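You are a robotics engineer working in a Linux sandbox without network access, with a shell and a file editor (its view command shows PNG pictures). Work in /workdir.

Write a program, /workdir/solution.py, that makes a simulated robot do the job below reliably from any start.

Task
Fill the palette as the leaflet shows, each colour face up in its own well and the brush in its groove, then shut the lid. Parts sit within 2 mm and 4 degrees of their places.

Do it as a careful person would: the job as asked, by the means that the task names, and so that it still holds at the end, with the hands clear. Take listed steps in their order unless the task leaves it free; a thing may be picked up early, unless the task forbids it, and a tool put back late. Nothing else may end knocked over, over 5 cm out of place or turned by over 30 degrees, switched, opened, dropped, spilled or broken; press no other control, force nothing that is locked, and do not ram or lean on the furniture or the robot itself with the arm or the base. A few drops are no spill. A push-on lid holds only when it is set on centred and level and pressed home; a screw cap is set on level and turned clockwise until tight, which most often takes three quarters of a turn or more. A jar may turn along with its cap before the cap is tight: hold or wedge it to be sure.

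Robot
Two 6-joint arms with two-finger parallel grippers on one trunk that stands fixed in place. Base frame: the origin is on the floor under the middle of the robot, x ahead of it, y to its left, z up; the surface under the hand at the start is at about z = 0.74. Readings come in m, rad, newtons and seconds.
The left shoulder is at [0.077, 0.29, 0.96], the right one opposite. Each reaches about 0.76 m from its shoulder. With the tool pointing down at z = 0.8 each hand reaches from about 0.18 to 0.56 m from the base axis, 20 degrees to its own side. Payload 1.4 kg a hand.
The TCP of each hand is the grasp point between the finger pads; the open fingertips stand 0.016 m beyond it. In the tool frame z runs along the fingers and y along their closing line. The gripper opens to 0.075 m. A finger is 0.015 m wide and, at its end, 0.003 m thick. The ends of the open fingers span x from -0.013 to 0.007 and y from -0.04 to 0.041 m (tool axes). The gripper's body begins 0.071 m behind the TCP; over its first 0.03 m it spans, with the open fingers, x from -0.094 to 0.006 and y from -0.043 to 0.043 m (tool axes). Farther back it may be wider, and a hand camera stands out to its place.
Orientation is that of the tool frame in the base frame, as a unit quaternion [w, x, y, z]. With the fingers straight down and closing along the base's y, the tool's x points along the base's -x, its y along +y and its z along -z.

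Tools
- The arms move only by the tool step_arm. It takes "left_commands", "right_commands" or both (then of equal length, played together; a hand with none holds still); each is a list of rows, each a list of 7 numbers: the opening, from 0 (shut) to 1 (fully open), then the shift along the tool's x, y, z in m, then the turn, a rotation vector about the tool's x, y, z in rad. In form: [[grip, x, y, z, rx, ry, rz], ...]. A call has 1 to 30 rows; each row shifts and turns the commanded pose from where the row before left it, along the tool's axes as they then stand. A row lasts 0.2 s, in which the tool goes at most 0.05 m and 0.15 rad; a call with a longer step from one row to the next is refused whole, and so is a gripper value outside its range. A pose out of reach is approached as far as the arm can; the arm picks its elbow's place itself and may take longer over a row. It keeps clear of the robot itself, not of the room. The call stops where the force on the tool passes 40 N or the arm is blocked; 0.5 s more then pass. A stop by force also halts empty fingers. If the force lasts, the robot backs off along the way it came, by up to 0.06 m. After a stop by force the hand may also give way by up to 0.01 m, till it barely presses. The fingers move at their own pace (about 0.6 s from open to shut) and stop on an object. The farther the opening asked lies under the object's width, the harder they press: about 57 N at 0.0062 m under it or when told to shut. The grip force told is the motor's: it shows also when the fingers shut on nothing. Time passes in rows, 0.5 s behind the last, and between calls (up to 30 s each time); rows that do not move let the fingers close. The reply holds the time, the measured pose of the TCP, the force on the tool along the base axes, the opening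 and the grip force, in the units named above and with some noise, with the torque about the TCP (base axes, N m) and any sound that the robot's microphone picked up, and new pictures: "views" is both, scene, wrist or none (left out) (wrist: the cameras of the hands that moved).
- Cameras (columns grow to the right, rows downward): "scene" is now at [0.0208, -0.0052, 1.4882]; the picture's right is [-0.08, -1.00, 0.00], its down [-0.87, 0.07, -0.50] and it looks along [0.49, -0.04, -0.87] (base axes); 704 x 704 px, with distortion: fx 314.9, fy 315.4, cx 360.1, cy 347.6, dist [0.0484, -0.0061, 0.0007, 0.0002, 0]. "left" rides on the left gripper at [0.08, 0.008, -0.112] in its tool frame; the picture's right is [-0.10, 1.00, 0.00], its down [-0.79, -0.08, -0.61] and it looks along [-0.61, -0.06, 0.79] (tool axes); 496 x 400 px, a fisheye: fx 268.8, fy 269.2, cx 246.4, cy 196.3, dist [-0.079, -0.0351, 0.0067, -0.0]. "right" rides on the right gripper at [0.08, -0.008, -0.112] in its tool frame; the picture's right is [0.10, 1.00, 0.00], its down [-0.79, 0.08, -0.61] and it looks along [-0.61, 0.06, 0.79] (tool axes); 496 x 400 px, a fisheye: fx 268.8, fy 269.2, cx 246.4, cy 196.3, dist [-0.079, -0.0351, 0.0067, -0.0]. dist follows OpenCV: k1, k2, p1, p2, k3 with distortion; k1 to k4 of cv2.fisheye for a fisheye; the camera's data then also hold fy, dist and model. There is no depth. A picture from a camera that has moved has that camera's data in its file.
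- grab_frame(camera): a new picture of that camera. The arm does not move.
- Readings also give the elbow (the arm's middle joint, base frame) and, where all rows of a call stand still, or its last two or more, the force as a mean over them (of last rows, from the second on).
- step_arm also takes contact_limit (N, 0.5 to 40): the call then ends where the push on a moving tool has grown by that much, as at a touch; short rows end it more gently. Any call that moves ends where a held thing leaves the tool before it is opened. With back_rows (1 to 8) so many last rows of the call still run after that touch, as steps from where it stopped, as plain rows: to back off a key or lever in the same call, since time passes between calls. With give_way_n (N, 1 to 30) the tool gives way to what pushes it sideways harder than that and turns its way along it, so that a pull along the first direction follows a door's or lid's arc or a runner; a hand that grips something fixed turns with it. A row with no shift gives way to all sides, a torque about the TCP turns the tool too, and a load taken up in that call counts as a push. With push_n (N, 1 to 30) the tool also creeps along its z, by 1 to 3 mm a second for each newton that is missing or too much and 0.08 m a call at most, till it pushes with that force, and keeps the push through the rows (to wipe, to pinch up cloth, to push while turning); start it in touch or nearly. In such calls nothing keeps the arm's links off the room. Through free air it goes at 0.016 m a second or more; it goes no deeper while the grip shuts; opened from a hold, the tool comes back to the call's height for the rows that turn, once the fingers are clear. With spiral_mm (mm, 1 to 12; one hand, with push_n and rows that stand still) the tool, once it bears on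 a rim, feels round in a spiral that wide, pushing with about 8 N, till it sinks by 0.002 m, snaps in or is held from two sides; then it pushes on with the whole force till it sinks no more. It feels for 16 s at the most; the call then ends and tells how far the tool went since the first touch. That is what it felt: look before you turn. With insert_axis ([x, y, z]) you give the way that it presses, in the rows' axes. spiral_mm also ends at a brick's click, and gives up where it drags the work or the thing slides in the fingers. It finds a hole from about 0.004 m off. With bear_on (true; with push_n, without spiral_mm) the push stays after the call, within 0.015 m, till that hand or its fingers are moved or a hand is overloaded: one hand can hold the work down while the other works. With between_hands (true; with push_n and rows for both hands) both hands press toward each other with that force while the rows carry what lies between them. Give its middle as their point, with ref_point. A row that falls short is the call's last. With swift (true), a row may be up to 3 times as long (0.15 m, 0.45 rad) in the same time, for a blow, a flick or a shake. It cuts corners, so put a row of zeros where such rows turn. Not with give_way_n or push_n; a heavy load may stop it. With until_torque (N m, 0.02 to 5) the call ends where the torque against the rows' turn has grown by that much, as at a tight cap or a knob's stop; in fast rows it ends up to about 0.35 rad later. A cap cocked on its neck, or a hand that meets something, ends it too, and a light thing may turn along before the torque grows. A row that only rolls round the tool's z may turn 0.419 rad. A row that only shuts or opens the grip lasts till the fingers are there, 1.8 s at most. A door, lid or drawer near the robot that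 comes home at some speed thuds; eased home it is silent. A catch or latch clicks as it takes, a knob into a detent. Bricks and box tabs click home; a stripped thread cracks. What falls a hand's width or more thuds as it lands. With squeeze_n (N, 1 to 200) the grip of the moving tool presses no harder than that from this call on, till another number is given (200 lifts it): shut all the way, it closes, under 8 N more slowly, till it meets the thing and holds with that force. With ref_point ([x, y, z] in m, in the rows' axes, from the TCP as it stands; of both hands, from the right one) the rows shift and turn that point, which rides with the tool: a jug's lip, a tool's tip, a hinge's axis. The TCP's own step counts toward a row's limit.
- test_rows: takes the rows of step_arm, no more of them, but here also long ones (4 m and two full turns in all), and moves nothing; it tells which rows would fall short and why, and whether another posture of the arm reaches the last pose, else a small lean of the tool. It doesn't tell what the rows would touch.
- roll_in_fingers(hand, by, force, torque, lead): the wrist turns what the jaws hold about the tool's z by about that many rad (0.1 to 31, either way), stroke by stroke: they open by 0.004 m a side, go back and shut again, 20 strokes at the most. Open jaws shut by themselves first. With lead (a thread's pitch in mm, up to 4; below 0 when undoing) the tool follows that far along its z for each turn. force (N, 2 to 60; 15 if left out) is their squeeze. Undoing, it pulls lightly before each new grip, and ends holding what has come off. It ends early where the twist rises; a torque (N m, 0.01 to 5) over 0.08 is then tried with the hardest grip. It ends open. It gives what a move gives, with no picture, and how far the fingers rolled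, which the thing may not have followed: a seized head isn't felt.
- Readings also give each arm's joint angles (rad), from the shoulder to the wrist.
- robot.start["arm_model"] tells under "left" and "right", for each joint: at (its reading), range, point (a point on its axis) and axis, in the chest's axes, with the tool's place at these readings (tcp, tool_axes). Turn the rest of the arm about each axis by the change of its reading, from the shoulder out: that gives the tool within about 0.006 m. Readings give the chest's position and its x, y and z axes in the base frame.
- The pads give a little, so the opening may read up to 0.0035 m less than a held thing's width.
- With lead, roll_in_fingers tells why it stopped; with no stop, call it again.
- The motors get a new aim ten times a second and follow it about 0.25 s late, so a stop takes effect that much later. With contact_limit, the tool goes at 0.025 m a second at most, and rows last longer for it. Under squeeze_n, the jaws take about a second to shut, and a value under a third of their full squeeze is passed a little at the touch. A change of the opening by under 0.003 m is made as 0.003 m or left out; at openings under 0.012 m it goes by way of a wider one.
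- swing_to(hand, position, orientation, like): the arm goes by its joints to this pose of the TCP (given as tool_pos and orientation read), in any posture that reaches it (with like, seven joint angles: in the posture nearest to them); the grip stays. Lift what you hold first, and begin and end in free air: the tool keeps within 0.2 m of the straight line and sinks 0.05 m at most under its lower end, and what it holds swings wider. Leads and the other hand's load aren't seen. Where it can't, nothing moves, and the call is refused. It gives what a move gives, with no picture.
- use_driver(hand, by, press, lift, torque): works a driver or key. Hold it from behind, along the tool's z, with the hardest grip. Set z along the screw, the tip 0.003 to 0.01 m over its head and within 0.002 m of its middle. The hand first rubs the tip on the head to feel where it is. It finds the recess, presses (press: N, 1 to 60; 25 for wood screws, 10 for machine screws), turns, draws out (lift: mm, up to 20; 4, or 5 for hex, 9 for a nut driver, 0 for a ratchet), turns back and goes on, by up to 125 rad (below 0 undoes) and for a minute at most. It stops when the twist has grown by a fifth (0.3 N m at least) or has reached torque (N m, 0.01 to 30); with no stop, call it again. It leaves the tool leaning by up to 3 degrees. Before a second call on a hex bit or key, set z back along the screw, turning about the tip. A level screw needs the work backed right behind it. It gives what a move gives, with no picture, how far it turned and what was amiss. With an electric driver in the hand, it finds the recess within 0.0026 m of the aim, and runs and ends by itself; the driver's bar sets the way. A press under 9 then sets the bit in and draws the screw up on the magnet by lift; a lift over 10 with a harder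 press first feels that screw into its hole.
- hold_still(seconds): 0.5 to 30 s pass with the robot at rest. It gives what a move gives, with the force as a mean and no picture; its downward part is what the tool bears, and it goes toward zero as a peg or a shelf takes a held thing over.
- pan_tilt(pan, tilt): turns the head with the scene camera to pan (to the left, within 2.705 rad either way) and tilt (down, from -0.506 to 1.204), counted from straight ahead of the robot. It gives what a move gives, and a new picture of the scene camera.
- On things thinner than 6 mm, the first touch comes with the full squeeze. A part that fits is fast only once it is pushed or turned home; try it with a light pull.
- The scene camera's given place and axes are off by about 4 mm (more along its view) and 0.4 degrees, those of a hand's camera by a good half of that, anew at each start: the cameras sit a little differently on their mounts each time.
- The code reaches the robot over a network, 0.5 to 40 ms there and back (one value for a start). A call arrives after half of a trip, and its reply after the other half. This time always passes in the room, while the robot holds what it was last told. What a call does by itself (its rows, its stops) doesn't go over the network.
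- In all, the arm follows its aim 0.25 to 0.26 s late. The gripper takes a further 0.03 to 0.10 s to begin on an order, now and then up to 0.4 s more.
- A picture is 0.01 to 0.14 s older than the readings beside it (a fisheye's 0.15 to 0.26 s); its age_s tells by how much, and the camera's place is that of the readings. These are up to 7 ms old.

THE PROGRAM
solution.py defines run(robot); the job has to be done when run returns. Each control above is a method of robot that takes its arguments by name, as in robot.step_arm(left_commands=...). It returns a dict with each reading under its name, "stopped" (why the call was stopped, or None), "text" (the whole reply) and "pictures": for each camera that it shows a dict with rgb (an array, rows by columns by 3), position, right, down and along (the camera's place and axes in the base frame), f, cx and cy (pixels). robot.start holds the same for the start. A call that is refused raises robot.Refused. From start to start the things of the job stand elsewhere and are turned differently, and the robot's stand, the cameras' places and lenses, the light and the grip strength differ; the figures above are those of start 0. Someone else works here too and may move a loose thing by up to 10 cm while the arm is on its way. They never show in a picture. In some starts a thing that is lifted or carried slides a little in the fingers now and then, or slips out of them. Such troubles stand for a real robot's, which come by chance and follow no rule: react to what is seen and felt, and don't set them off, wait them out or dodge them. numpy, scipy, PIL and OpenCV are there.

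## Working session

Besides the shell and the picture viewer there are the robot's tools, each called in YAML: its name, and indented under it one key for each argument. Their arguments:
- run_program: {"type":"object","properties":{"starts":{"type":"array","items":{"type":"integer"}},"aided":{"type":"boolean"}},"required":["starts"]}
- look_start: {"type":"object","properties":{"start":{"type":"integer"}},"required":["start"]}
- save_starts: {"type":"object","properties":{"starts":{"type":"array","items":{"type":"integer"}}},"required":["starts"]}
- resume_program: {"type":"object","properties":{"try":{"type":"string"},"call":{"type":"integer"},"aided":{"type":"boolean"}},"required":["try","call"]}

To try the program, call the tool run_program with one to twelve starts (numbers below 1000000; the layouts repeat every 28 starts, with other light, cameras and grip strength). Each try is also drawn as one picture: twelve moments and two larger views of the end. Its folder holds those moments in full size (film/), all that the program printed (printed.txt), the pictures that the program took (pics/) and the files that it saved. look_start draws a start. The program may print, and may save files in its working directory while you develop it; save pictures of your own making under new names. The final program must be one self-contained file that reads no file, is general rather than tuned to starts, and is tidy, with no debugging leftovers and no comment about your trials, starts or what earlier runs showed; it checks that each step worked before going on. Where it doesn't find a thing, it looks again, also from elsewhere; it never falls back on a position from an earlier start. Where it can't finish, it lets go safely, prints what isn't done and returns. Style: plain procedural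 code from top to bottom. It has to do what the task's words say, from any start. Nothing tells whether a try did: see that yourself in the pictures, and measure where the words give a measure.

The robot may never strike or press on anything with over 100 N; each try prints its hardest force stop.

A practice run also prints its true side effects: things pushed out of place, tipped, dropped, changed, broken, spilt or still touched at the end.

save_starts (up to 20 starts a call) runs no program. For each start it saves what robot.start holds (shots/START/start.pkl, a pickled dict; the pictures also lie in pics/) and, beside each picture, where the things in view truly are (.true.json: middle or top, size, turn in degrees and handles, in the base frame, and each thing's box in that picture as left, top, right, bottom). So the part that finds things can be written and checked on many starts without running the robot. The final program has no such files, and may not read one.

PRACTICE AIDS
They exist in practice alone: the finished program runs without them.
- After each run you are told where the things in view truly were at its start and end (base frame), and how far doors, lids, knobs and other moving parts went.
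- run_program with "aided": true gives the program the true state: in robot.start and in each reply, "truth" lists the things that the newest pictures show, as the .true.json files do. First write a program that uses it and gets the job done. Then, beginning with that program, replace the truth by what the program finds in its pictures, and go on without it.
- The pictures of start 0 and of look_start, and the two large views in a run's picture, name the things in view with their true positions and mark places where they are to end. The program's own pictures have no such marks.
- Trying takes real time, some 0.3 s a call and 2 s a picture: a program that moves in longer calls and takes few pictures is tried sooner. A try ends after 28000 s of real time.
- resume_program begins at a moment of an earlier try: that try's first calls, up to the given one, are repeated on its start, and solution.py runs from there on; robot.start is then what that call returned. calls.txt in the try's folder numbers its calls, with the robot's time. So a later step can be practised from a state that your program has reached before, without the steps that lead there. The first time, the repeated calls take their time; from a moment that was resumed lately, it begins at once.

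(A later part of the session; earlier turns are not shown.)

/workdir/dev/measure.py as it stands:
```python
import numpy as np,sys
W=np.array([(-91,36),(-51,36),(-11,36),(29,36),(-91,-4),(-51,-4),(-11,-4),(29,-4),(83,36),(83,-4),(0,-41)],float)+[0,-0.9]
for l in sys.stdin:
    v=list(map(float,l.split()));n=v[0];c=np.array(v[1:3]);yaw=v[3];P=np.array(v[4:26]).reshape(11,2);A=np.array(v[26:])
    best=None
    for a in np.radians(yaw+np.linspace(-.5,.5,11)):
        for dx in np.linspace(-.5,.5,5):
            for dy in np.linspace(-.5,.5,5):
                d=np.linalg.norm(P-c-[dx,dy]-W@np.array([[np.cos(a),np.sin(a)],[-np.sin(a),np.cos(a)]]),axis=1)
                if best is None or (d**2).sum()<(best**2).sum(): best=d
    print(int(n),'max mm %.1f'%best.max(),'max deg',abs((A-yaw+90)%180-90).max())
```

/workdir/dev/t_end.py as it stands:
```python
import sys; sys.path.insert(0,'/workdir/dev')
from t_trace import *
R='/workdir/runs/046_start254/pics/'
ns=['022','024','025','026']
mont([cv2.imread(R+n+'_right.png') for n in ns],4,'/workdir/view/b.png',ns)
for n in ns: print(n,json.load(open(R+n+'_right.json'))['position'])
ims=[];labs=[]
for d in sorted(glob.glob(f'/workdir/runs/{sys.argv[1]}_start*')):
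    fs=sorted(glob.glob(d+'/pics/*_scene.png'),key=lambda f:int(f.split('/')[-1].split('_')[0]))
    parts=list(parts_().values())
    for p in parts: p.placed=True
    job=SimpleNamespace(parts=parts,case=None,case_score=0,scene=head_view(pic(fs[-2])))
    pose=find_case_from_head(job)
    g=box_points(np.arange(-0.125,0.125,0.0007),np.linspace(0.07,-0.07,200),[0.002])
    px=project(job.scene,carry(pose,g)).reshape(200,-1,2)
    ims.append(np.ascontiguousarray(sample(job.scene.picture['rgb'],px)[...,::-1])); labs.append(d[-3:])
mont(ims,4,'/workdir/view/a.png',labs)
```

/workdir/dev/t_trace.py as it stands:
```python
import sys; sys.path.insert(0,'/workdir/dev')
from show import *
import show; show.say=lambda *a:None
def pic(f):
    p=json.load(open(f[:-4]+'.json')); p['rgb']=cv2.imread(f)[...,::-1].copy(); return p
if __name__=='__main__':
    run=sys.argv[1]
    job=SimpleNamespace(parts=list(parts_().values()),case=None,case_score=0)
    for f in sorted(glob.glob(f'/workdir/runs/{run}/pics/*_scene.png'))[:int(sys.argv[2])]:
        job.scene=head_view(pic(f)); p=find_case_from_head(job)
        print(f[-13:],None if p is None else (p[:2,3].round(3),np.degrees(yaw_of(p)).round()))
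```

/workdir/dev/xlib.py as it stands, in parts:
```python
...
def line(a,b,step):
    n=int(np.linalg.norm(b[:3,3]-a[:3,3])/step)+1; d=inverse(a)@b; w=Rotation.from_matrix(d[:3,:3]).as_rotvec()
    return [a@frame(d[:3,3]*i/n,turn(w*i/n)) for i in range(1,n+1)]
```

View /workdir/view/a.png

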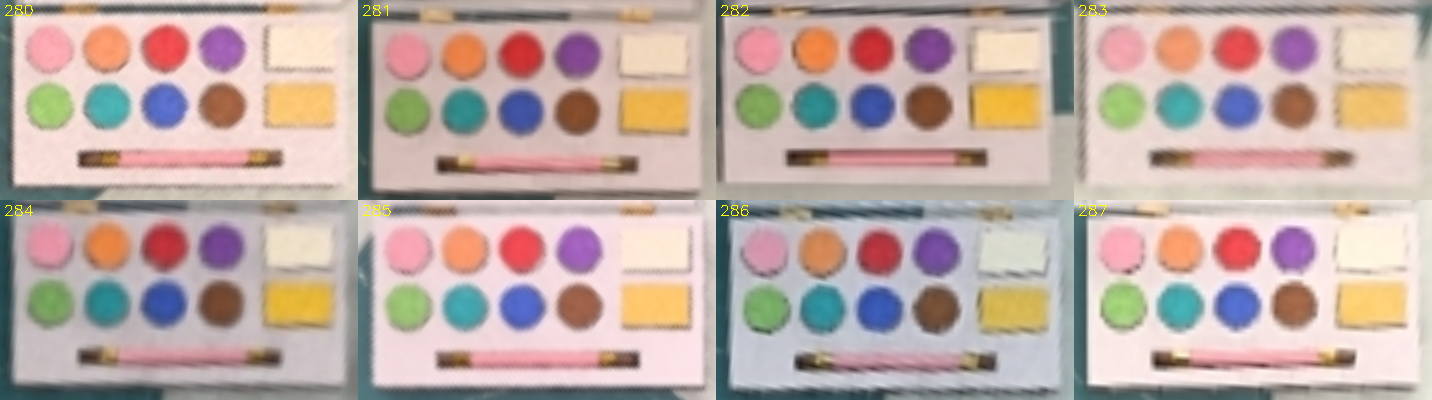

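run_program:
  starts: [288,289,290,291,292,293,294,295]

```text
start 288: the program ran to its end; ended at 927 s after 729 calls; force stops 0; side effects: none; picture: runs/057_start288/film.png
truly, at the start (base frame, m): palette case middle [0.466, 0.033, 0.745], turned -17.0 degrees; round colour pan middle [0.41, 0.397, 0.748], turned -86.0 degrees; round colour pan middle [0.5, -0.201, 0.748], turned -86.0 degrees; round colour pan middle [0.482, 0.334, 0.748], turned -86.0 degrees; round colour pan middle [0.419, 0.262, 0.748], turned -86.0 degrees; round colour pan middle [0.414, 0.33, 0.748], turned -86.0 degrees; round colour pan middle [0.478, 0.402, 0.748], turned -86.0 degrees; round colour pan middle [0.495, -0.134, 0.748], turned -86.0 degrees; round colour pan middle [0.486, 0.266, 0.748], turned -86.0 degrees; oblong powder pan middle [0.437, -0.308, 0.748], turned -86.0 degrees; oblong powder pan middle [0.505, -0.288, 0.748], turned -86.0 degrees; double-ended brush middle [0.428, -0.18, 0.756], turned -86.0 degrees; palette lid middle [0.492, 0.12, 0.81], turned to 108.7 degrees (shut 0.0, open 108.0); pressed pan tray middle [0.448, 0.332, 0.745], turned -86.0 degrees; pan and brush tray middle [0.467, -0.221, 0.748], turned -86.0 degrees; face cloth middle [0.496, 0.566, 0.758], its own corners [[0.594, 0.654, 0.756], [0.405, 0.655, 0.747], [0.396, 0.503, 0.747], [0.594, 0.476, 0.751]], 39% lying open
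truly, at the end (base frame, m): palette case middle [0.426, 0.033, 0.745], turned -17.0 degrees; round colour pan middle [0.35, 0.094, 0.75], turned -131.0 degrees; round colour pan middle [0.388, 0.082, 0.75], turned -10.0 degrees; round colour pan middle [0.427, 0.07, 0.75], turned 138.0 degrees; round colour pan middle [0.465, 0.058, 0.75], turned -171.0 degrees; round colour pan middle [0.338, 0.056, 0.75], turned -138.0 degrees; round colour pan middle [0.376, 0.044, 0.75], turned 177.0 degrees; round colour pan middle [0.414, 0.032, 0.75], turned 107.0 degrees; round colour pan middle [0.452, 0.02, 0.75], turned 4.0 degrees; oblong powder pan middle [0.515, 0.043, 0.75], turned -17.0 degrees; oblong powder pan middle [0.503, 0.003, 0.75], turned -17.0 degrees; double-ended brush middle [0.413, -0.007, 0.751], turned 163.0 degrees; pressed pan tray middle [0.448, 0.332, 0.745], turned -86.0 degrees; face cloth middle [0.496, 0.566, 0.758], its own corners [[0.594, 0.654, 0.756], [0.405, 0.655, 0.747], [0.396, 0.503, 0.747], [0.594, 0.476, 0.751]], 39% lying open; face cloth tray middle [0.495, 0.565, 0.76], turned -90.0 degrees; pan and brush tray middle [0.467, -0.221, 0.748], turned -86.0 degrees
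truly, parts that move: palette lid turns from 0 (shut) to 108 (open) degrees: 108.7 at the start, -0 to 110 on the way, -0 at the end

start 289: the program ran to its end; ended at 1095 s after 913 calls; force stops 0; side effects: none; picture: runs/057_start289/film.png
truly, at the start (base frame, m): palette case middle [0.523, -0.091, 0.745], turned -143.0 degrees; round colour pan middle [0.419, 0.251, 0.748], turned -95.0 degrees; round colour pan middle [0.503, -0.349, 0.748], turned -89.0 degrees; round colour pan middle [0.48, 0.178, 0.748], turned -95.0 degrees; round colour pan middle [0.406, 0.116, 0.748], turned -95.0 degrees; round colour pan middle [0.413, 0.184, 0.748], turned -95.0 degrees; round colour pan middle [0.486, 0.245, 0.748], turned -95.0 degrees; round colour pan middle [0.502, -0.282, 0.748], turned -89.0 degrees; round colour pan middle [0.474, 0.11, 0.748], turned -95.0 degrees; oblong powder pan middle [0.436, -0.453, 0.748], turned -89.0 degrees; oblong powder pan middle [0.505, -0.437, 0.748], turned -89.0 degrees; double-ended brush middle [0.433, -0.325, 0.756], turned -89.0 degrees; palette lid middle [0.578, -0.164, 0.81], turned to 108.7 degrees (shut 0.0, open 108.0); pan and brush tray middle [0.469, -0.367, 0.748], turned -89.0 degrees; face cloth middle [0.496, 0.416, 0.758], its own corners [[0.594, 0.504, 0.756], [0.405, 0.505, 0.747], [0.396, 0.353, 0.747], [0.594, 0.326, 0.751]], 39% lying open; face cloth tray middle [0.495, 0.415, 0.76], turned -90.0 degrees
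truly, at the end (base frame, m): palette case middle [0.523, -0.091, 0.745], turned -143.0 degrees; round colour pan middle [0.617, -0.064, 0.75], turned -144.0 degrees; round colour pan middle [0.585, -0.088, 0.75], turned -98.0 degrees; round colour pan middle [0.553, -0.112, 0.75], turned -138.0 degrees; round colour pan middle [0.521, -0.137, 0.75], turned -146.0 degrees; round colour pan middle [0.593, -0.032, 0.75], turned -123.0 degrees; round colour pan middle [0.561, -0.056, 0.75], turned -79.0 degrees; round colour pan middle [0.528, -0.081, 0.75], turned 71.0 degrees; round colour pan middle [0.497, -0.104, 0.75], turned 116.0 degrees; oblong powder pan middle [0.478, -0.169, 0.75], turned -143.0 degrees; oblong powder pan middle [0.455, -0.137, 0.75], turned 37.0 degrees; double-ended brush middle [0.499, -0.057, 0.751], turned 37.0 degrees; face cloth middle [0.496, 0.416, 0.758], its own corners [[0.594, 0.504, 0.756], [0.405, 0.505, 0.747], [0.396, 0.353, 0.747], [0.594, 0.326, 0.751]], 39% lying open; pan and brush tray middle [0.469, -0.367, 0.748], turned -89.0 degrees; face cloth tray middle [0.495, 0.415, 0.76], turned -90.0 degrees; pressed pan tray middle [0.446, 0.181, 0.745], turned -95.0 degrees
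truly, parts that move: palette lid turns from 0 (shut) to 108 (open) degrees: 108.7 at the start, -0 to 109.6 on the way, -0 at the end

start 290: the program ran to its end; ended at 1154 s after 900 calls; force stops 0; side effects: none; picture: runs/057_start290/film.png
truly, at the start (base frame, m): palette case middle [0.478, 0.019, 0.745], turned 1.0 degrees; round colour pan middle [0.468, 0.354, 0.748], turned -88.0 degrees; round colour pan middle [0.548, -0.24, 0.748], turned -88.0 degrees; round colour pan middle [0.537, 0.288, 0.748], turned -88.0 degrees; round colour pan middle [0.471, 0.218, 0.748], turned -88.0 degrees; round colour pan middle [0.469, 0.286, 0.748], turned -88.0 degrees; round colour pan middle [0.535, 0.356, 0.748], turned -88.0 degrees; round colour pan middle [0.526, -0.182, 0.748], turned 167.0 degrees; round colour pan middle [0.539, 0.22, 0.748], turned -88.0 degrees; oblong powder pan middle [0.482, -0.345, 0.748], turned -88.0 degrees; oblong powder pan middle [0.55, -0.328, 0.748], turned -88.0 degrees; double-ended brush middle [0.477, -0.217, 0.756], turned -88.0 degrees; face cloth middle [0.546, 0.516, 0.758], its own corners [[0.644, 0.604, 0.756], [0.455, 0.605, 0.747], [0.446, 0.453, 0.747], [0.644, 0.426, 0.751]], 39% lying open; face cloth tray middle [0.545, 0.515, 0.76], turned -90.0 degrees; pan and brush tray middle [0.514, -0.259, 0.748], turned -88.0 degrees; pressed pan tray middle [0.503, 0.287, 0.745], turned -88.0 degrees
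truly, at the end (base frame, m): palette case middle [0.442, 0.017, 0.745], turned 2.0 degrees; round colour pan middle [0.349, 0.049, 0.75], turned -135.0 degrees; round colour pan middle [0.39, 0.05, 0.75], turned -1.0 degrees; round colour pan middle [0.43, 0.052, 0.75], turned -80.0 degrees; round colour pan middle [0.47, 0.054, 0.75], turned 35.0 degrees; round colour pan middle [0.352, 0.01, 0.75], turned -144.0 degrees; round colour pan middle [0.391, 0.01, 0.75], turned -166.0 degrees; round colour pan middle [0.431, 0.013, 0.75], turned 157.0 degrees; round colour pan middle [0.471, 0.014, 0.75], turned -81.0 degrees; oblong powder pan middle [0.524, 0.055, 0.75], turned -178.0 degrees; oblong powder pan middle [0.525, 0.014, 0.75], turned 2.0 degrees; double-ended brush middle [0.445, -0.024, 0.751], turned -178.0 degrees; face cloth middle [0.546, 0.516, 0.758], its own corners [[0.644, 0.604, 0.756], [0.455, 0.605, 0.747], [0.446, 0.453, 0.747], [0.644, 0.426, 0.751]], 39% lying open; face cloth tray middle [0.545, 0.515, 0.76], turned -90.0 degrees; pressed pan tray middle [0.503, 0.287, 0.745], turned -88.0 degrees; pan and brush tray middle [0.514, -0.259, 0.748], turned -88.0 degrees
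truly, parts that move: palette lid turns from 0 (shut) to 108 (open) degrees: 108.7 at the start, -0 to 110 on the way, -0 at the end

start 291: the program ran to its end; ended at 997 s after 831 calls; force stops 0; side effects: none; picture: runs/057_start291/film.png
truly, at the start (base frame, m): palette case middle [0.541, 0.064, 0.745], turned -41.0 degrees; round colour pan middle [0.431, 0.414, 0.748], turned -95.0 degrees; round colour pan middle [0.504, -0.187, 0.748], turned -90.0 degrees; round colour pan middle [0.492, 0.34, 0.748], turned -95.0 degrees; round colour pan middle [0.418, 0.279, 0.748], turned -95.0 degrees; round colour pan middle [0.424, 0.347, 0.748], turned -95.0 degrees; round colour pan middle [0.499, 0.408, 0.748], turned -95.0 degrees; round colour pan middle [0.504, -0.12, 0.748], turned -90.0 degrees; round colour pan middle [0.486, 0.272, 0.748], turned -95.0 degrees; oblong powder pan middle [0.435, -0.29, 0.748], turned -90.0 degrees; oblong powder pan middle [0.504, -0.275, 0.748], turned -90.0 degrees; double-ended brush middle [0.434, -0.162, 0.756], turned -90.0 degrees; pressed pan tray middle [0.458, 0.343, 0.745], turned -95.0 degrees; pan and brush tray middle [0.47, -0.205, 0.748], turned -90.0 degrees; palette lid middle [0.601, 0.133, 0.81], turned to 108.7 degrees (shut 0.0, open 108.0); face cloth middle [0.496, 0.566, 0.758], its own corners [[0.594, 0.654, 0.756], [0.405, 0.655, 0.747], [0.396, 0.503, 0.747], [0.594, 0.476, 0.751]], 39% lying open
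truly, at the end (base frame, m): palette case middle [0.501, 0.067, 0.745], turned -41.0 degrees; round colour pan middle [0.455, 0.154, 0.75], turned -168.0 degrees; round colour pan middle [0.485, 0.127, 0.75], turned -38.0 degrees; round colour pan middle [0.516, 0.1, 0.75], turned 105.0 degrees; round colour pan middle [0.546, 0.075, 0.75], turned -97.0 degrees; round colour pan middle [0.429, 0.123, 0.75], turned -144.0 degrees; round colour pan middle [0.459, 0.097, 0.75], turned -179.0 degrees; round colour pan middle [0.489, 0.071, 0.75], turned -64.0 degrees; round colour pan middle [0.519, 0.045, 0.75], turned 90.0 degrees; oblong powder pan middle [0.585, 0.039, 0.75], turned -41.0 degrees; oblong powder pan middle [0.559, 0.009, 0.75], turned -41.0 degrees; double-ended brush middle [0.473, 0.036, 0.751], turned -41.0 degrees; pressed pan tray middle [0.458, 0.343, 0.745], turned -95.0 degrees; face cloth middle [0.496, 0.566, 0.758], its own corners [[0.594, 0.654, 0.756], [0.405, 0.655, 0.747], [0.396, 0.503, 0.747], [0.594, 0.476, 0.751]], 39% lying open; face cloth tray middle [0.495, 0.565, 0.76], turned -90.0 degrees; pan and brush tray middle [0.47, -0.205, 0.748], turned -90.0 degrees
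truly, parts that move: palette lid turns from 0 (shut) to 108 (open) degrees: 108.7 at the start, -0 to 110 on the way, -0 at the end

start 292: the program ran to its end; ended at 1076 s after 902 calls; force stops 0; side effects: none; picture: runs/057_start292/film.png
truly, at the start (base frame, m): palette case middle [0.511, -0.012, 0.745], turned -23.0 degrees; round colour pan middle [0.431, 0.279, 0.748], turned -92.0 degrees; round colour pan middle [0.504, -0.287, 0.748], turned -90.0 degrees; round colour pan middle [0.497, 0.209, 0.748], turned -92.0 degrees; round colour pan middle [0.428, 0.143, 0.748], turned -92.0 degrees; round colour pan middle [0.429, 0.211, 0.748], turned -92.0 degrees; round colour pan middle [0.499, 0.277, 0.748], turned -92.0 degrees; round colour pan middle [0.488, -0.237, 0.748], turned 117.0 degrees; round colour pan middle [0.496, 0.142, 0.748], turned -92.0 degrees; oblong powder pan middle [0.435, -0.39, 0.748], turned -90.0 degrees; oblong powder pan middle [0.504, -0.375, 0.748], turned -90.0 degrees; double-ended brush middle [0.434, -0.262, 0.756], turned -90.0 degrees; pressed pan tray middle [0.463, 0.21, 0.745], turned -92.0 degrees; palette lid middle [0.547, 0.071, 0.81], turned to 108.7 degrees (shut 0.0, open 108.0); pan and brush tray middle [0.47, -0.305, 0.748], turned -90.0 degrees
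truly, at the end (base frame, m): palette case middle [0.484, -0.04, 0.745], turned -23.0 degrees; round colour pan middle [0.414, 0.028, 0.75], turned -168.0 degrees; round colour pan middle [0.45, 0.012, 0.75], turned -34.0 degrees; round colour pan middle [0.487, -0.003, 0.75], turned -172.0 degrees; round colour pan middle [0.526, -0.019, 0.75], turned -146.0 degrees; round colour pan middle [0.398, -0.009, 0.75], turned -155.0 degrees; round colour pan middle [0.436, -0.025, 0.75], turned -157.0 degrees; round colour pan middle [0.472, -0.04, 0.75], turned 65.0 degrees; round colour pan middle [0.509, -0.056, 0.75], turned -61.0 degrees; oblong powder pan middle [0.574, -0.04, 0.75], turned -22.0 degrees; oblong powder pan middle [0.559, -0.076, 0.75], turned -23.0 degrees; double-ended brush middle [0.47, -0.078, 0.751], turned 157.0 degrees; face cloth middle [0.496, 0.466, 0.758], its own corners [[0.594, 0.554, 0.756], [0.405, 0.555, 0.747], [0.396, 0.403, 0.747], [0.594, 0.376, 0.751]], 39% lying open; face cloth tray middle [0.495, 0.465, 0.76], turned -90.0 degrees; pan and brush tray middle [0.47, -0.305, 0.748], turned -90.0 degrees; pressed pan tray middle [0.463, 0.21, 0.745], turned -92.0 degrees
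truly, parts that move: palette lid turns from 0 (shut) to 108 (open) degrees: 108.7 at the start, -0 to 110 on the way, -0 at the end

start 293: the program ran to its end; ended at 1258 s after 1029 calls; force stops 0; side effects: none; picture: runs/057_start293/film.png
truly, at the start (base frame, m): palette case middle [0.587, -0.06, 0.745], turned 176.0 degrees; round colour pan middle [0.48, 0.247, 0.748], turned -93.0 degrees; round colour pan middle [0.537, -0.34, 0.748], turned -85.0 degrees; round colour pan middle [0.544, 0.176, 0.748], turned -93.0 degrees; round colour pan middle [0.473, 0.112, 0.748], turned -93.0 degrees; round colour pan middle [0.477, 0.18, 0.748], turned -93.0 degrees; round colour pan middle [0.548, 0.244, 0.748], turned -93.0 degrees; round colour pan middle [0.519, -0.265, 0.748], turned -16.0 degrees; round colour pan middle [0.541, 0.109, 0.748], turned -93.0 degrees; oblong powder pan middle [0.478, -0.449, 0.748], turned -85.0 degrees; oblong powder pan middle [0.545, -0.428, 0.748], turned -85.0 degrees; double-ended brush middle [0.465, -0.322, 0.756], turned -85.0 degrees; palette lid middle [0.58, -0.151, 0.81], turned to 108.7 degrees (shut 0.0, open 108.0); face cloth middle [0.546, 0.416, 0.758], its own corners [[0.644, 0.504, 0.756], [0.455, 0.505, 0.747], [0.446, 0.353, 0.747], [0.644, 0.326, 0.751]], 39% lying open; face cloth tray middle [0.545, 0.415, 0.76], turned -90.0 degrees; pan and brush tray middle [0.505, -0.361, 0.748], turned -85.0 degrees
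truly, at the end (base frame, m): palette case middle [0.545, -0.065, 0.745], turned 176.0 degrees; round colour pan middle [0.633, -0.107, 0.75], turned -90.0 degrees; round colour pan middle [0.594, -0.104, 0.75], turned -104.0 degrees; round colour pan middle [0.554, -0.101, 0.75], turned 13.0 degrees; round colour pan middle [0.513, -0.098, 0.75], turned -173.0 degrees; round colour pan middle [0.637, -0.066, 0.75], turned -129.0 degrees; round colour pan middle [0.597, -0.064, 0.75], turned 154.0 degrees; round colour pan middle [0.557, -0.06, 0.75], turned -4.0 degrees; round colour pan middle [0.516, -0.058, 0.75], turned -34.0 degrees; oblong powder pan middle [0.46, -0.093, 0.75], turned -4.0 degrees; oblong powder pan middle [0.463, -0.054, 0.75], turned -4.0 degrees; double-ended brush middle [0.55, -0.023, 0.751], turned 177.0 degrees; pan and brush tray middle [0.505, -0.361, 0.748], turned -84.0 degrees; face cloth middle [0.546, 0.416, 0.758], its own corners [[0.644, 0.504, 0.756], [0.455, 0.505, 0.747], [0.446, 0.353, 0.747], [0.644, 0.326, 0.751]], 39% lying open; face cloth tray middle [0.545, 0.415, 0.76], turned -90.0 degrees; pressed pan tray middle [0.51, 0.178, 0.745], turned -93.0 degrees
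truly, parts that move: palette lid turns from 0 (shut) to 108 (open) degrees: 108.7 at the start, -0 to 110 on the way, -0 at the end

start 294: the program ran to its end; ended at 876 s after 726 calls; force stops 0; side effects: none; picture: runs/057_start294/film.png
truly, at the start (base frame, m): palette case middle [0.449, -0.025, 0.745], turned -115.0 degrees; round colour pan middle [0.436, 0.298, 0.748], turned -90.0 degrees; round colour pan middle [0.504, -0.287, 0.748], turned -90.0 degrees; round colour pan middle [0.504, 0.23, 0.748], turned -90.0 degrees; round colour pan middle [0.436, 0.162, 0.748], turned -90.0 degrees; round colour pan middle [0.436, 0.23, 0.748], turned -90.0 degrees; round colour pan middle [0.504, 0.298, 0.748], turned -90.0 degrees; round colour pan middle [0.504, -0.22, 0.748], turned -90.0 degrees; round colour pan middle [0.504, 0.162, 0.748], turned -90.0 degrees; oblong powder pan middle [0.435, -0.39, 0.748], turned -90.0 degrees; oblong powder pan middle [0.504, -0.375, 0.748], turned -90.0 degrees; double-ended brush middle [0.434, -0.262, 0.756], turned -90.0 degrees; pressed pan tray middle [0.47, 0.23, 0.745], turned -90.0 degrees; palette lid middle [0.532, -0.064, 0.81], turned to 108.7 degrees (shut 0.0, open 108.0); pan and brush tray middle [0.47, -0.305, 0.748], turned -90.0 degrees; face cloth middle [0.496, 0.466, 0.758], its own corners [[0.594, 0.554, 0.756], [0.405, 0.555, 0.747], [0.396, 0.403, 0.747], [0.594, 0.376, 0.751]], 39% lying open
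truly, at the end (base frame, m): palette case middle [0.45, -0.026, 0.745], turned -114.0 degrees; round colour pan middle [0.52, 0.043, 0.75], turned -113.0 degrees; round colour pan middle [0.503, 0.005, 0.75], turned -118.0 degrees; round colour pan middle [0.487, -0.03, 0.75], turned -126.0 degrees; round colour pan middle [0.471, -0.066, 0.75], turned -126.0 degrees; round colour pan middle [0.483, 0.059, 0.75], turned 155.0 degrees; round colour pan middle [0.467, 0.023, 0.75], turned 126.0 degrees; round colour pan middle [0.45, -0.014, 0.75], turned 53.0 degrees; round colour pan middle [0.434, -0.051, 0.75], turned -135.0 degrees; oblong powder pan middle [0.448, -0.116, 0.75], turned -114.0 degrees; oblong powder pan middle [0.412, -0.1, 0.75], turned 66.0 degrees; double-ended brush middle [0.412, -0.007, 0.751], turned 65.0 degrees; face cloth middle [0.496, 0.466, 0.758], its own corners [[0.594, 0.554, 0.756], [0.405, 0.555, 0.747], [0.396, 0.403, 0.747], [0.594, 0.376, 0.751]], 39% lying open; face cloth tray middle [0.495, 0.465, 0.76], turned -90.0 degrees; pan and brush tray middle [0.47, -0.305, 0.748], turned -90.0 degrees; pressed pan tray middle [0.47, 0.23, 0.745], turned -90.0 degrees
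truly, parts that move: palette lid turns from 0 (shut) to 108 (open) degrees: 108.7 at the start, -0 to 109.5 on the way, -0 at the end

start 295: the program ran to its end; ended at 1171 s after 936 calls; force stops 0; side effects: none; picture: runs/057_start295/film.png
truly, at the start (base frame, m): palette case middle [0.446, -0.165, 0.745], turned -170.0 degrees; round colour pan middle [0.429, 0.212, 0.748], turned -99.0 degrees; round colour pan middle [0.51, -0.39, 0.748], turned -92.0 degrees; round colour pan middle [0.487, 0.135, 0.748], turned -99.0 degrees; round colour pan middle [0.409, 0.078, 0.748], turned -99.0 degrees; round colour pan middle [0.419, 0.145, 0.748], turned -99.0 degrees; round colour pan middle [0.497, 0.202, 0.748], turned -99.0 degrees; round colour pan middle [0.495, -0.319, 0.748], turned 18.0 degrees; round colour pan middle [0.477, 0.068, 0.748], turned -99.0 degrees; oblong powder pan middle [0.438, -0.491, 0.748], turned -92.0 degrees; oblong powder pan middle [0.507, -0.478, 0.748], turned -92.0 degrees; double-ended brush middle [0.44, -0.363, 0.756], turned -92.0 degrees; palette lid middle [0.462, -0.255, 0.81], turned to 108.7 degrees (shut 0.0, open 108.0); face cloth middle [0.496, 0.366, 0.758], its own corners [[0.594, 0.454, 0.756], [0.405, 0.455, 0.747], [0.396, 0.303, 0.747], [0.594, 0.276, 0.751]], 39% lying open; face cloth tray middle [0.495, 0.365, 0.76], turned -90.0 degrees; pan and brush tray middle [0.475, -0.407, 0.748], turned -92.0 degrees
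truly, at the end (base frame, m): palette case middle [0.414, -0.15, 0.745], turned -168.0 degrees; round colour pan middle [0.51, -0.167, 0.75], turned -85.0 degrees; round colour pan middle [0.471, -0.175, 0.75], turned 90.0 degrees; round colour pan middle [0.432, -0.182, 0.75], turned -140.0 degrees; round colour pan middle [0.392, -0.19, 0.75], turned 62.0 degrees; round colour pan middle [0.502, -0.127, 0.75], turned -159.0 degrees; round colour pan middle [0.462, -0.135, 0.75], turned 174.0 degrees; round colour pan middle [0.424, -0.143, 0.75], turned 36.0 degrees; round colour pan middle [0.384, -0.152, 0.75], turned -81.0 degrees; oblong powder pan middle [0.34, -0.201, 0.75], turned 12.0 degrees; oblong powder pan middle [0.331, -0.162, 0.75], turned 12.0 degrees; double-ended brush middle [0.407, -0.109, 0.751], turned -167.0 degrees; pan and brush tray middle [0.475, -0.407, 0.748], turned -91.0 degrees; face cloth middle [0.496, 0.366, 0.758], its own corners [[0.594, 0.454, 0.756], [0.405, 0.455, 0.747], [0.396, 0.303, 0.747], [0.594, 0.276, 0.751]], 39% lying open; face cloth tray middle [0.495, 0.365, 0.76], turned -90.0 degrees; palette lid middle [0.413, -0.148, 0.759], turned to -0.0 degrees (shut 0.0, open 108.0)
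truly, parts that move: palette lid turns from 0 (shut) to 108 (open) degrees: 108.7 at the start, -0 to 110 on the way, -0 at the end
```

```bash
cd /workdir; cat runs/057_*/printed.txt; python dev/measure.py <<'EOF'
288 426 33 -17 350 94 388 82 427 70 465 58 338 56 376 44 414 32 452 20 515 43 503 3 413 -7 -17 -17 163
289 523 -91 -143 617 -64 585 -88 553 -112 521 -137 593 -32 561 -56 528 -81 497 -104 478 -169 455 -137 499 -57 -143 37 37
290 442 17 2 349 49 390 50 430 52 470 54 352 10 391 10 431 13 471 14 524 55 525 14 445 -24 -178 2 -178
291 501 67 -41 455 154 485 127 516 100 546 75 429 123 459 97 489 71 519 45 585 39 559 9 473 36 -41 -41 -41
292 484 -40 -23 414 28 450 12 487 -3 526 -19 398 -9 436 -25 472 -40 509 -56 574 -40 559 -76 470 -78 -22 -23 157
293 545 -65 176 633 -107 594 -104 554 -101 513 -98 637 -66 597 -64 557 -60 516 -58 460 -93 463 -54 550 -23 -4 -4 177
294 450 -26 -114 520 43 503 5 487 -30 471 -66 483 59 467 23 450 -14 434 -51 448 -116 412 -100 412 -7 -114 66 65
295 414 -150 -168 510 -167 471 -175 432 -182 392 -190 502 -127 462 -135 424 -143 384 -152 340 -201 331 -162 407 -109 12 12 -167
EOF
python dev/t_end.py 057 > /dev/null; cmp solution.py old/final_053.py && echo same
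```

```text
288 max mm 1.4 max deg 0.0
289 max mm 1.3 max deg 0.0
290 max mm 1.4 max deg 0.0
291 max mm 1.1 max deg 0.0
292 max mm 1.7 max deg 1.0
293 max mm 1.3 max deg 1.0
294 max mm 1.5 max deg 1.0
295 max mm 1.4 max deg 1.0
same
```

View /workdir/view/a.png

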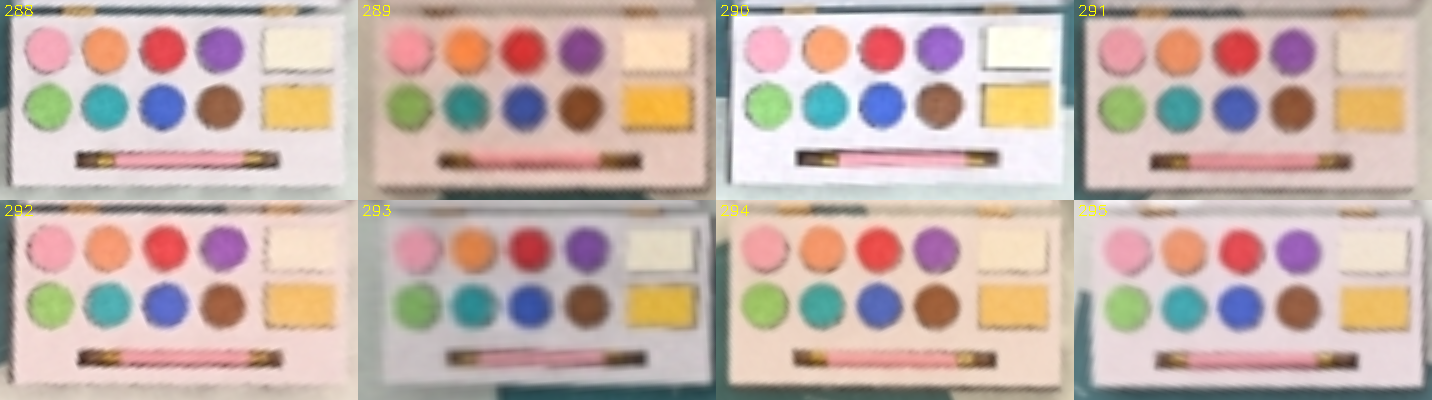

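View /workdir/runs/057_start293/film.png

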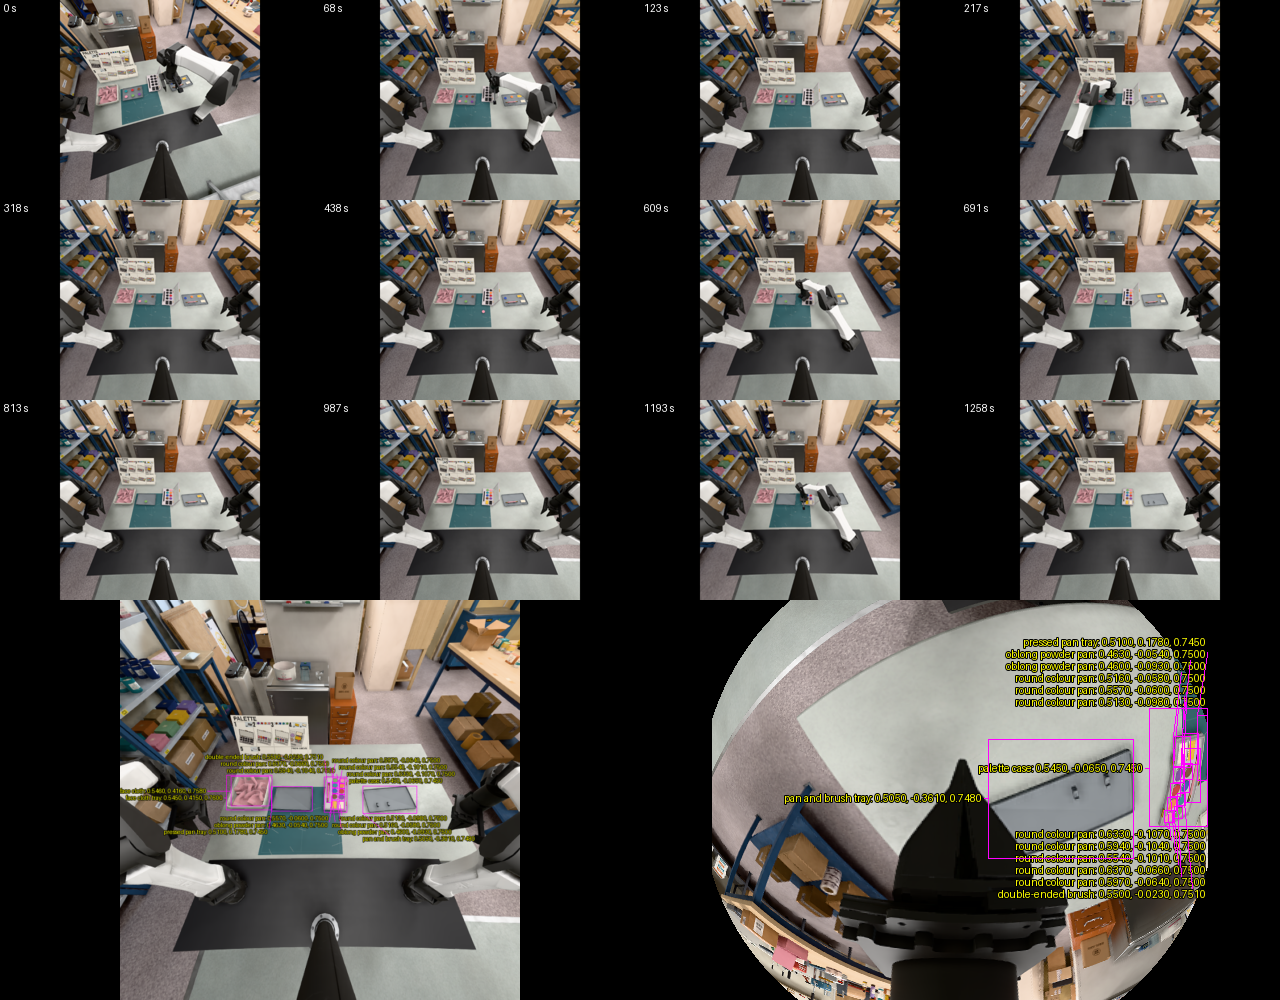

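```bash
cd /workdir
cat > solution.py <<'EOF'
def run(robot):
    print(robot.start["stopped"])
    print([line for line in robot.start["text"].splitlines() if line.startswith("heard")])
EOF
```

```text
(no output)
```

resume_program:
  try: "056_start283"
  call: 941

```text
start 283: the program ran to its end; ended at 1129 s after 0 calls; force stops 1, the hardest at 40 N; side effects: none; picture: runs/058_start283/film.png
truly, at the start (base frame, m): palette case middle [0.489, 0.101, 0.745], turned 22.0 degrees; round colour pan middle [0.469, 0.44, 0.748], turned -88.0 degrees; round colour pan middle [0.547, -0.138, 0.748], turned -86.0 degrees; round colour pan middle [0.539, 0.374, 0.748], turned -88.0 degrees; round colour pan middle [0.474, 0.304, 0.748], turned -88.0 degrees; round colour pan middle [0.471, 0.372, 0.748], turned -88.0 degrees; round colour pan middle [0.537, 0.442, 0.748], turned -88.0 degrees; round colour pan middle [0.542, -0.071, 0.748], turned -86.0 degrees; round colour pan middle [0.541, 0.306, 0.748], turned -88.0 degrees; oblong powder pan middle [0.485, -0.245, 0.748], turned -86.0 degrees; oblong powder pan middle [0.553, -0.225, 0.748], turned -86.0 degrees; double-ended brush middle [0.475, -0.118, 0.756], turned -86.0 degrees; palette lid middle [0.454, 0.185, 0.81], turned to 108.7 degrees (shut 0.0, open 108.0); pressed pan tray middle [0.505, 0.373, 0.745], turned -88.0 degrees; pan and brush tray middle [0.514, -0.158, 0.748], turned -86.0 degrees
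truly, at the end (base frame, m): palette case middle [0.489, 0.101, 0.745], turned 22.0 degrees; round colour pan middle [0.391, 0.098, 0.75], turned -104.0 degrees; round colour pan middle [0.427, 0.114, 0.75], turned 78.0 degrees; round colour pan middle [0.465, 0.129, 0.75], turned 114.0 degrees; round colour pan middle [0.503, 0.144, 0.75], turned 177.0 degrees; round colour pan middle [0.406, 0.062, 0.75], turned -113.0 degrees; round colour pan middle [0.443, 0.077, 0.75], turned 18.0 degrees; round colour pan middle [0.48, 0.092, 0.75], turned -156.0 degrees; round colour pan middle [0.517, 0.107, 0.75], turned -69.0 degrees; oblong powder pan middle [0.553, 0.165, 0.75], turned 22.0 degrees; oblong powder pan middle [0.567, 0.127, 0.75], turned 22.0 degrees; double-ended brush middle [0.506, 0.063, 0.751], turned -158.0 degrees; palette lid middle [0.489, 0.099, 0.759], turned to -0.0 degrees (shut 0.0, open 108.0); pan and brush tray middle [0.513, -0.158, 0.748], turned -85.0 degrees; pressed pan tray middle [0.505, 0.373, 0.745], turned -88.0 degrees; palette leaflet middle [0.812, 0.385, 0.873], turned -86.0 degrees
truly, parts that move: palette lid turns from 0 (shut) to 108 (open) degrees: 108.7 at the start, -0 to 109.1 on the way, -0 at the end
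stopped in row 2 (left hand): the force on the tool passed its limit at 40 N (the readings are from after the stop); the commanded pose is now the measured one
['heard: click']
```

```bash
cd /workdir; cp old/final_053.py solution.py; cmp solution.py runs/057_start295/solution.py && echo "final restored"; grep -nE "DEV|say\(|dev_|pickle|open\(|truth" solution.py; python -c "
import ast
t=ast.parse(open('solution.py').read())
defs={n.name for n in t.body if isinstance(n,ast.FunctionDef)}|{x.id for n in t.body if isinstance(n,ast.Assign) for g in n.targets for x in ast.walk(g) if isinstance(x,ast.Name)}
used={n.id for n in ast.walk(t) if isinstance(n,ast.Name) and isinstance(n.ctx,ast.Load)}
print('unused:',defs-used)"; grep -n "#" solution.py | grep -v -- "-----" | cut -c1-150 | tail -22
```

```text
final restored
unused: {'run'}
24:# Half lengths of a part, of its coloured face and of its well. A part's frame lies in
25:# the middle of its face, that of the brush on its axis, so high over its underside.
26:# It looks the same at all its turns, and can be taken across at all its grip_turns.
27:# It is laid down so far aside of its well, and pushed from there.
38:# What the leaflet shows, in its order. Places are in the case's frame: on its top face,
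39:# with x toward the oblong wells and y toward the hinge. Colours are relative to the table's.
82:# How far, in pixels, the rounds of a fit look for edges.
357:        if shape is ROUND:  # The ground may be of its own hue, but duller.
360:        if part.name == "cream":  # On a white ground only its outline may show.
546:    swing = 0.006 if part.name == "cream" else 0.05  # Its outline is too faint to tell its tilt.
610:# An aim is (x, y, z, yaw, lean, roll) of the fingertips. Yaw is the way from the hand's
611:# camera to the fingers, lean tips the fingers that way, roll tips them sideways.
693:    # Leaning brings the camera low, so it should then hang toward the robot, over bare table.
755:    # A finger's flat side pushes best, its edge less well and its corner worst.
989:            # The robot reads four decimals, so the command is tracked with the same rounding.
1335:    return seen is not None or part.name == "cream"  # In the gripper's shadow its outline may not show.
1480:    if part.shape is BRUSH:  # The end that rests on the rim seems to lie nearer the hinge.
1758:        if part.shape is BRUSH:  # A leaning hand sees it end on, and judges its place along the groove badly.
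1857:    seen = see_case(job, hand, search=True)  # It shows through its lid.
```

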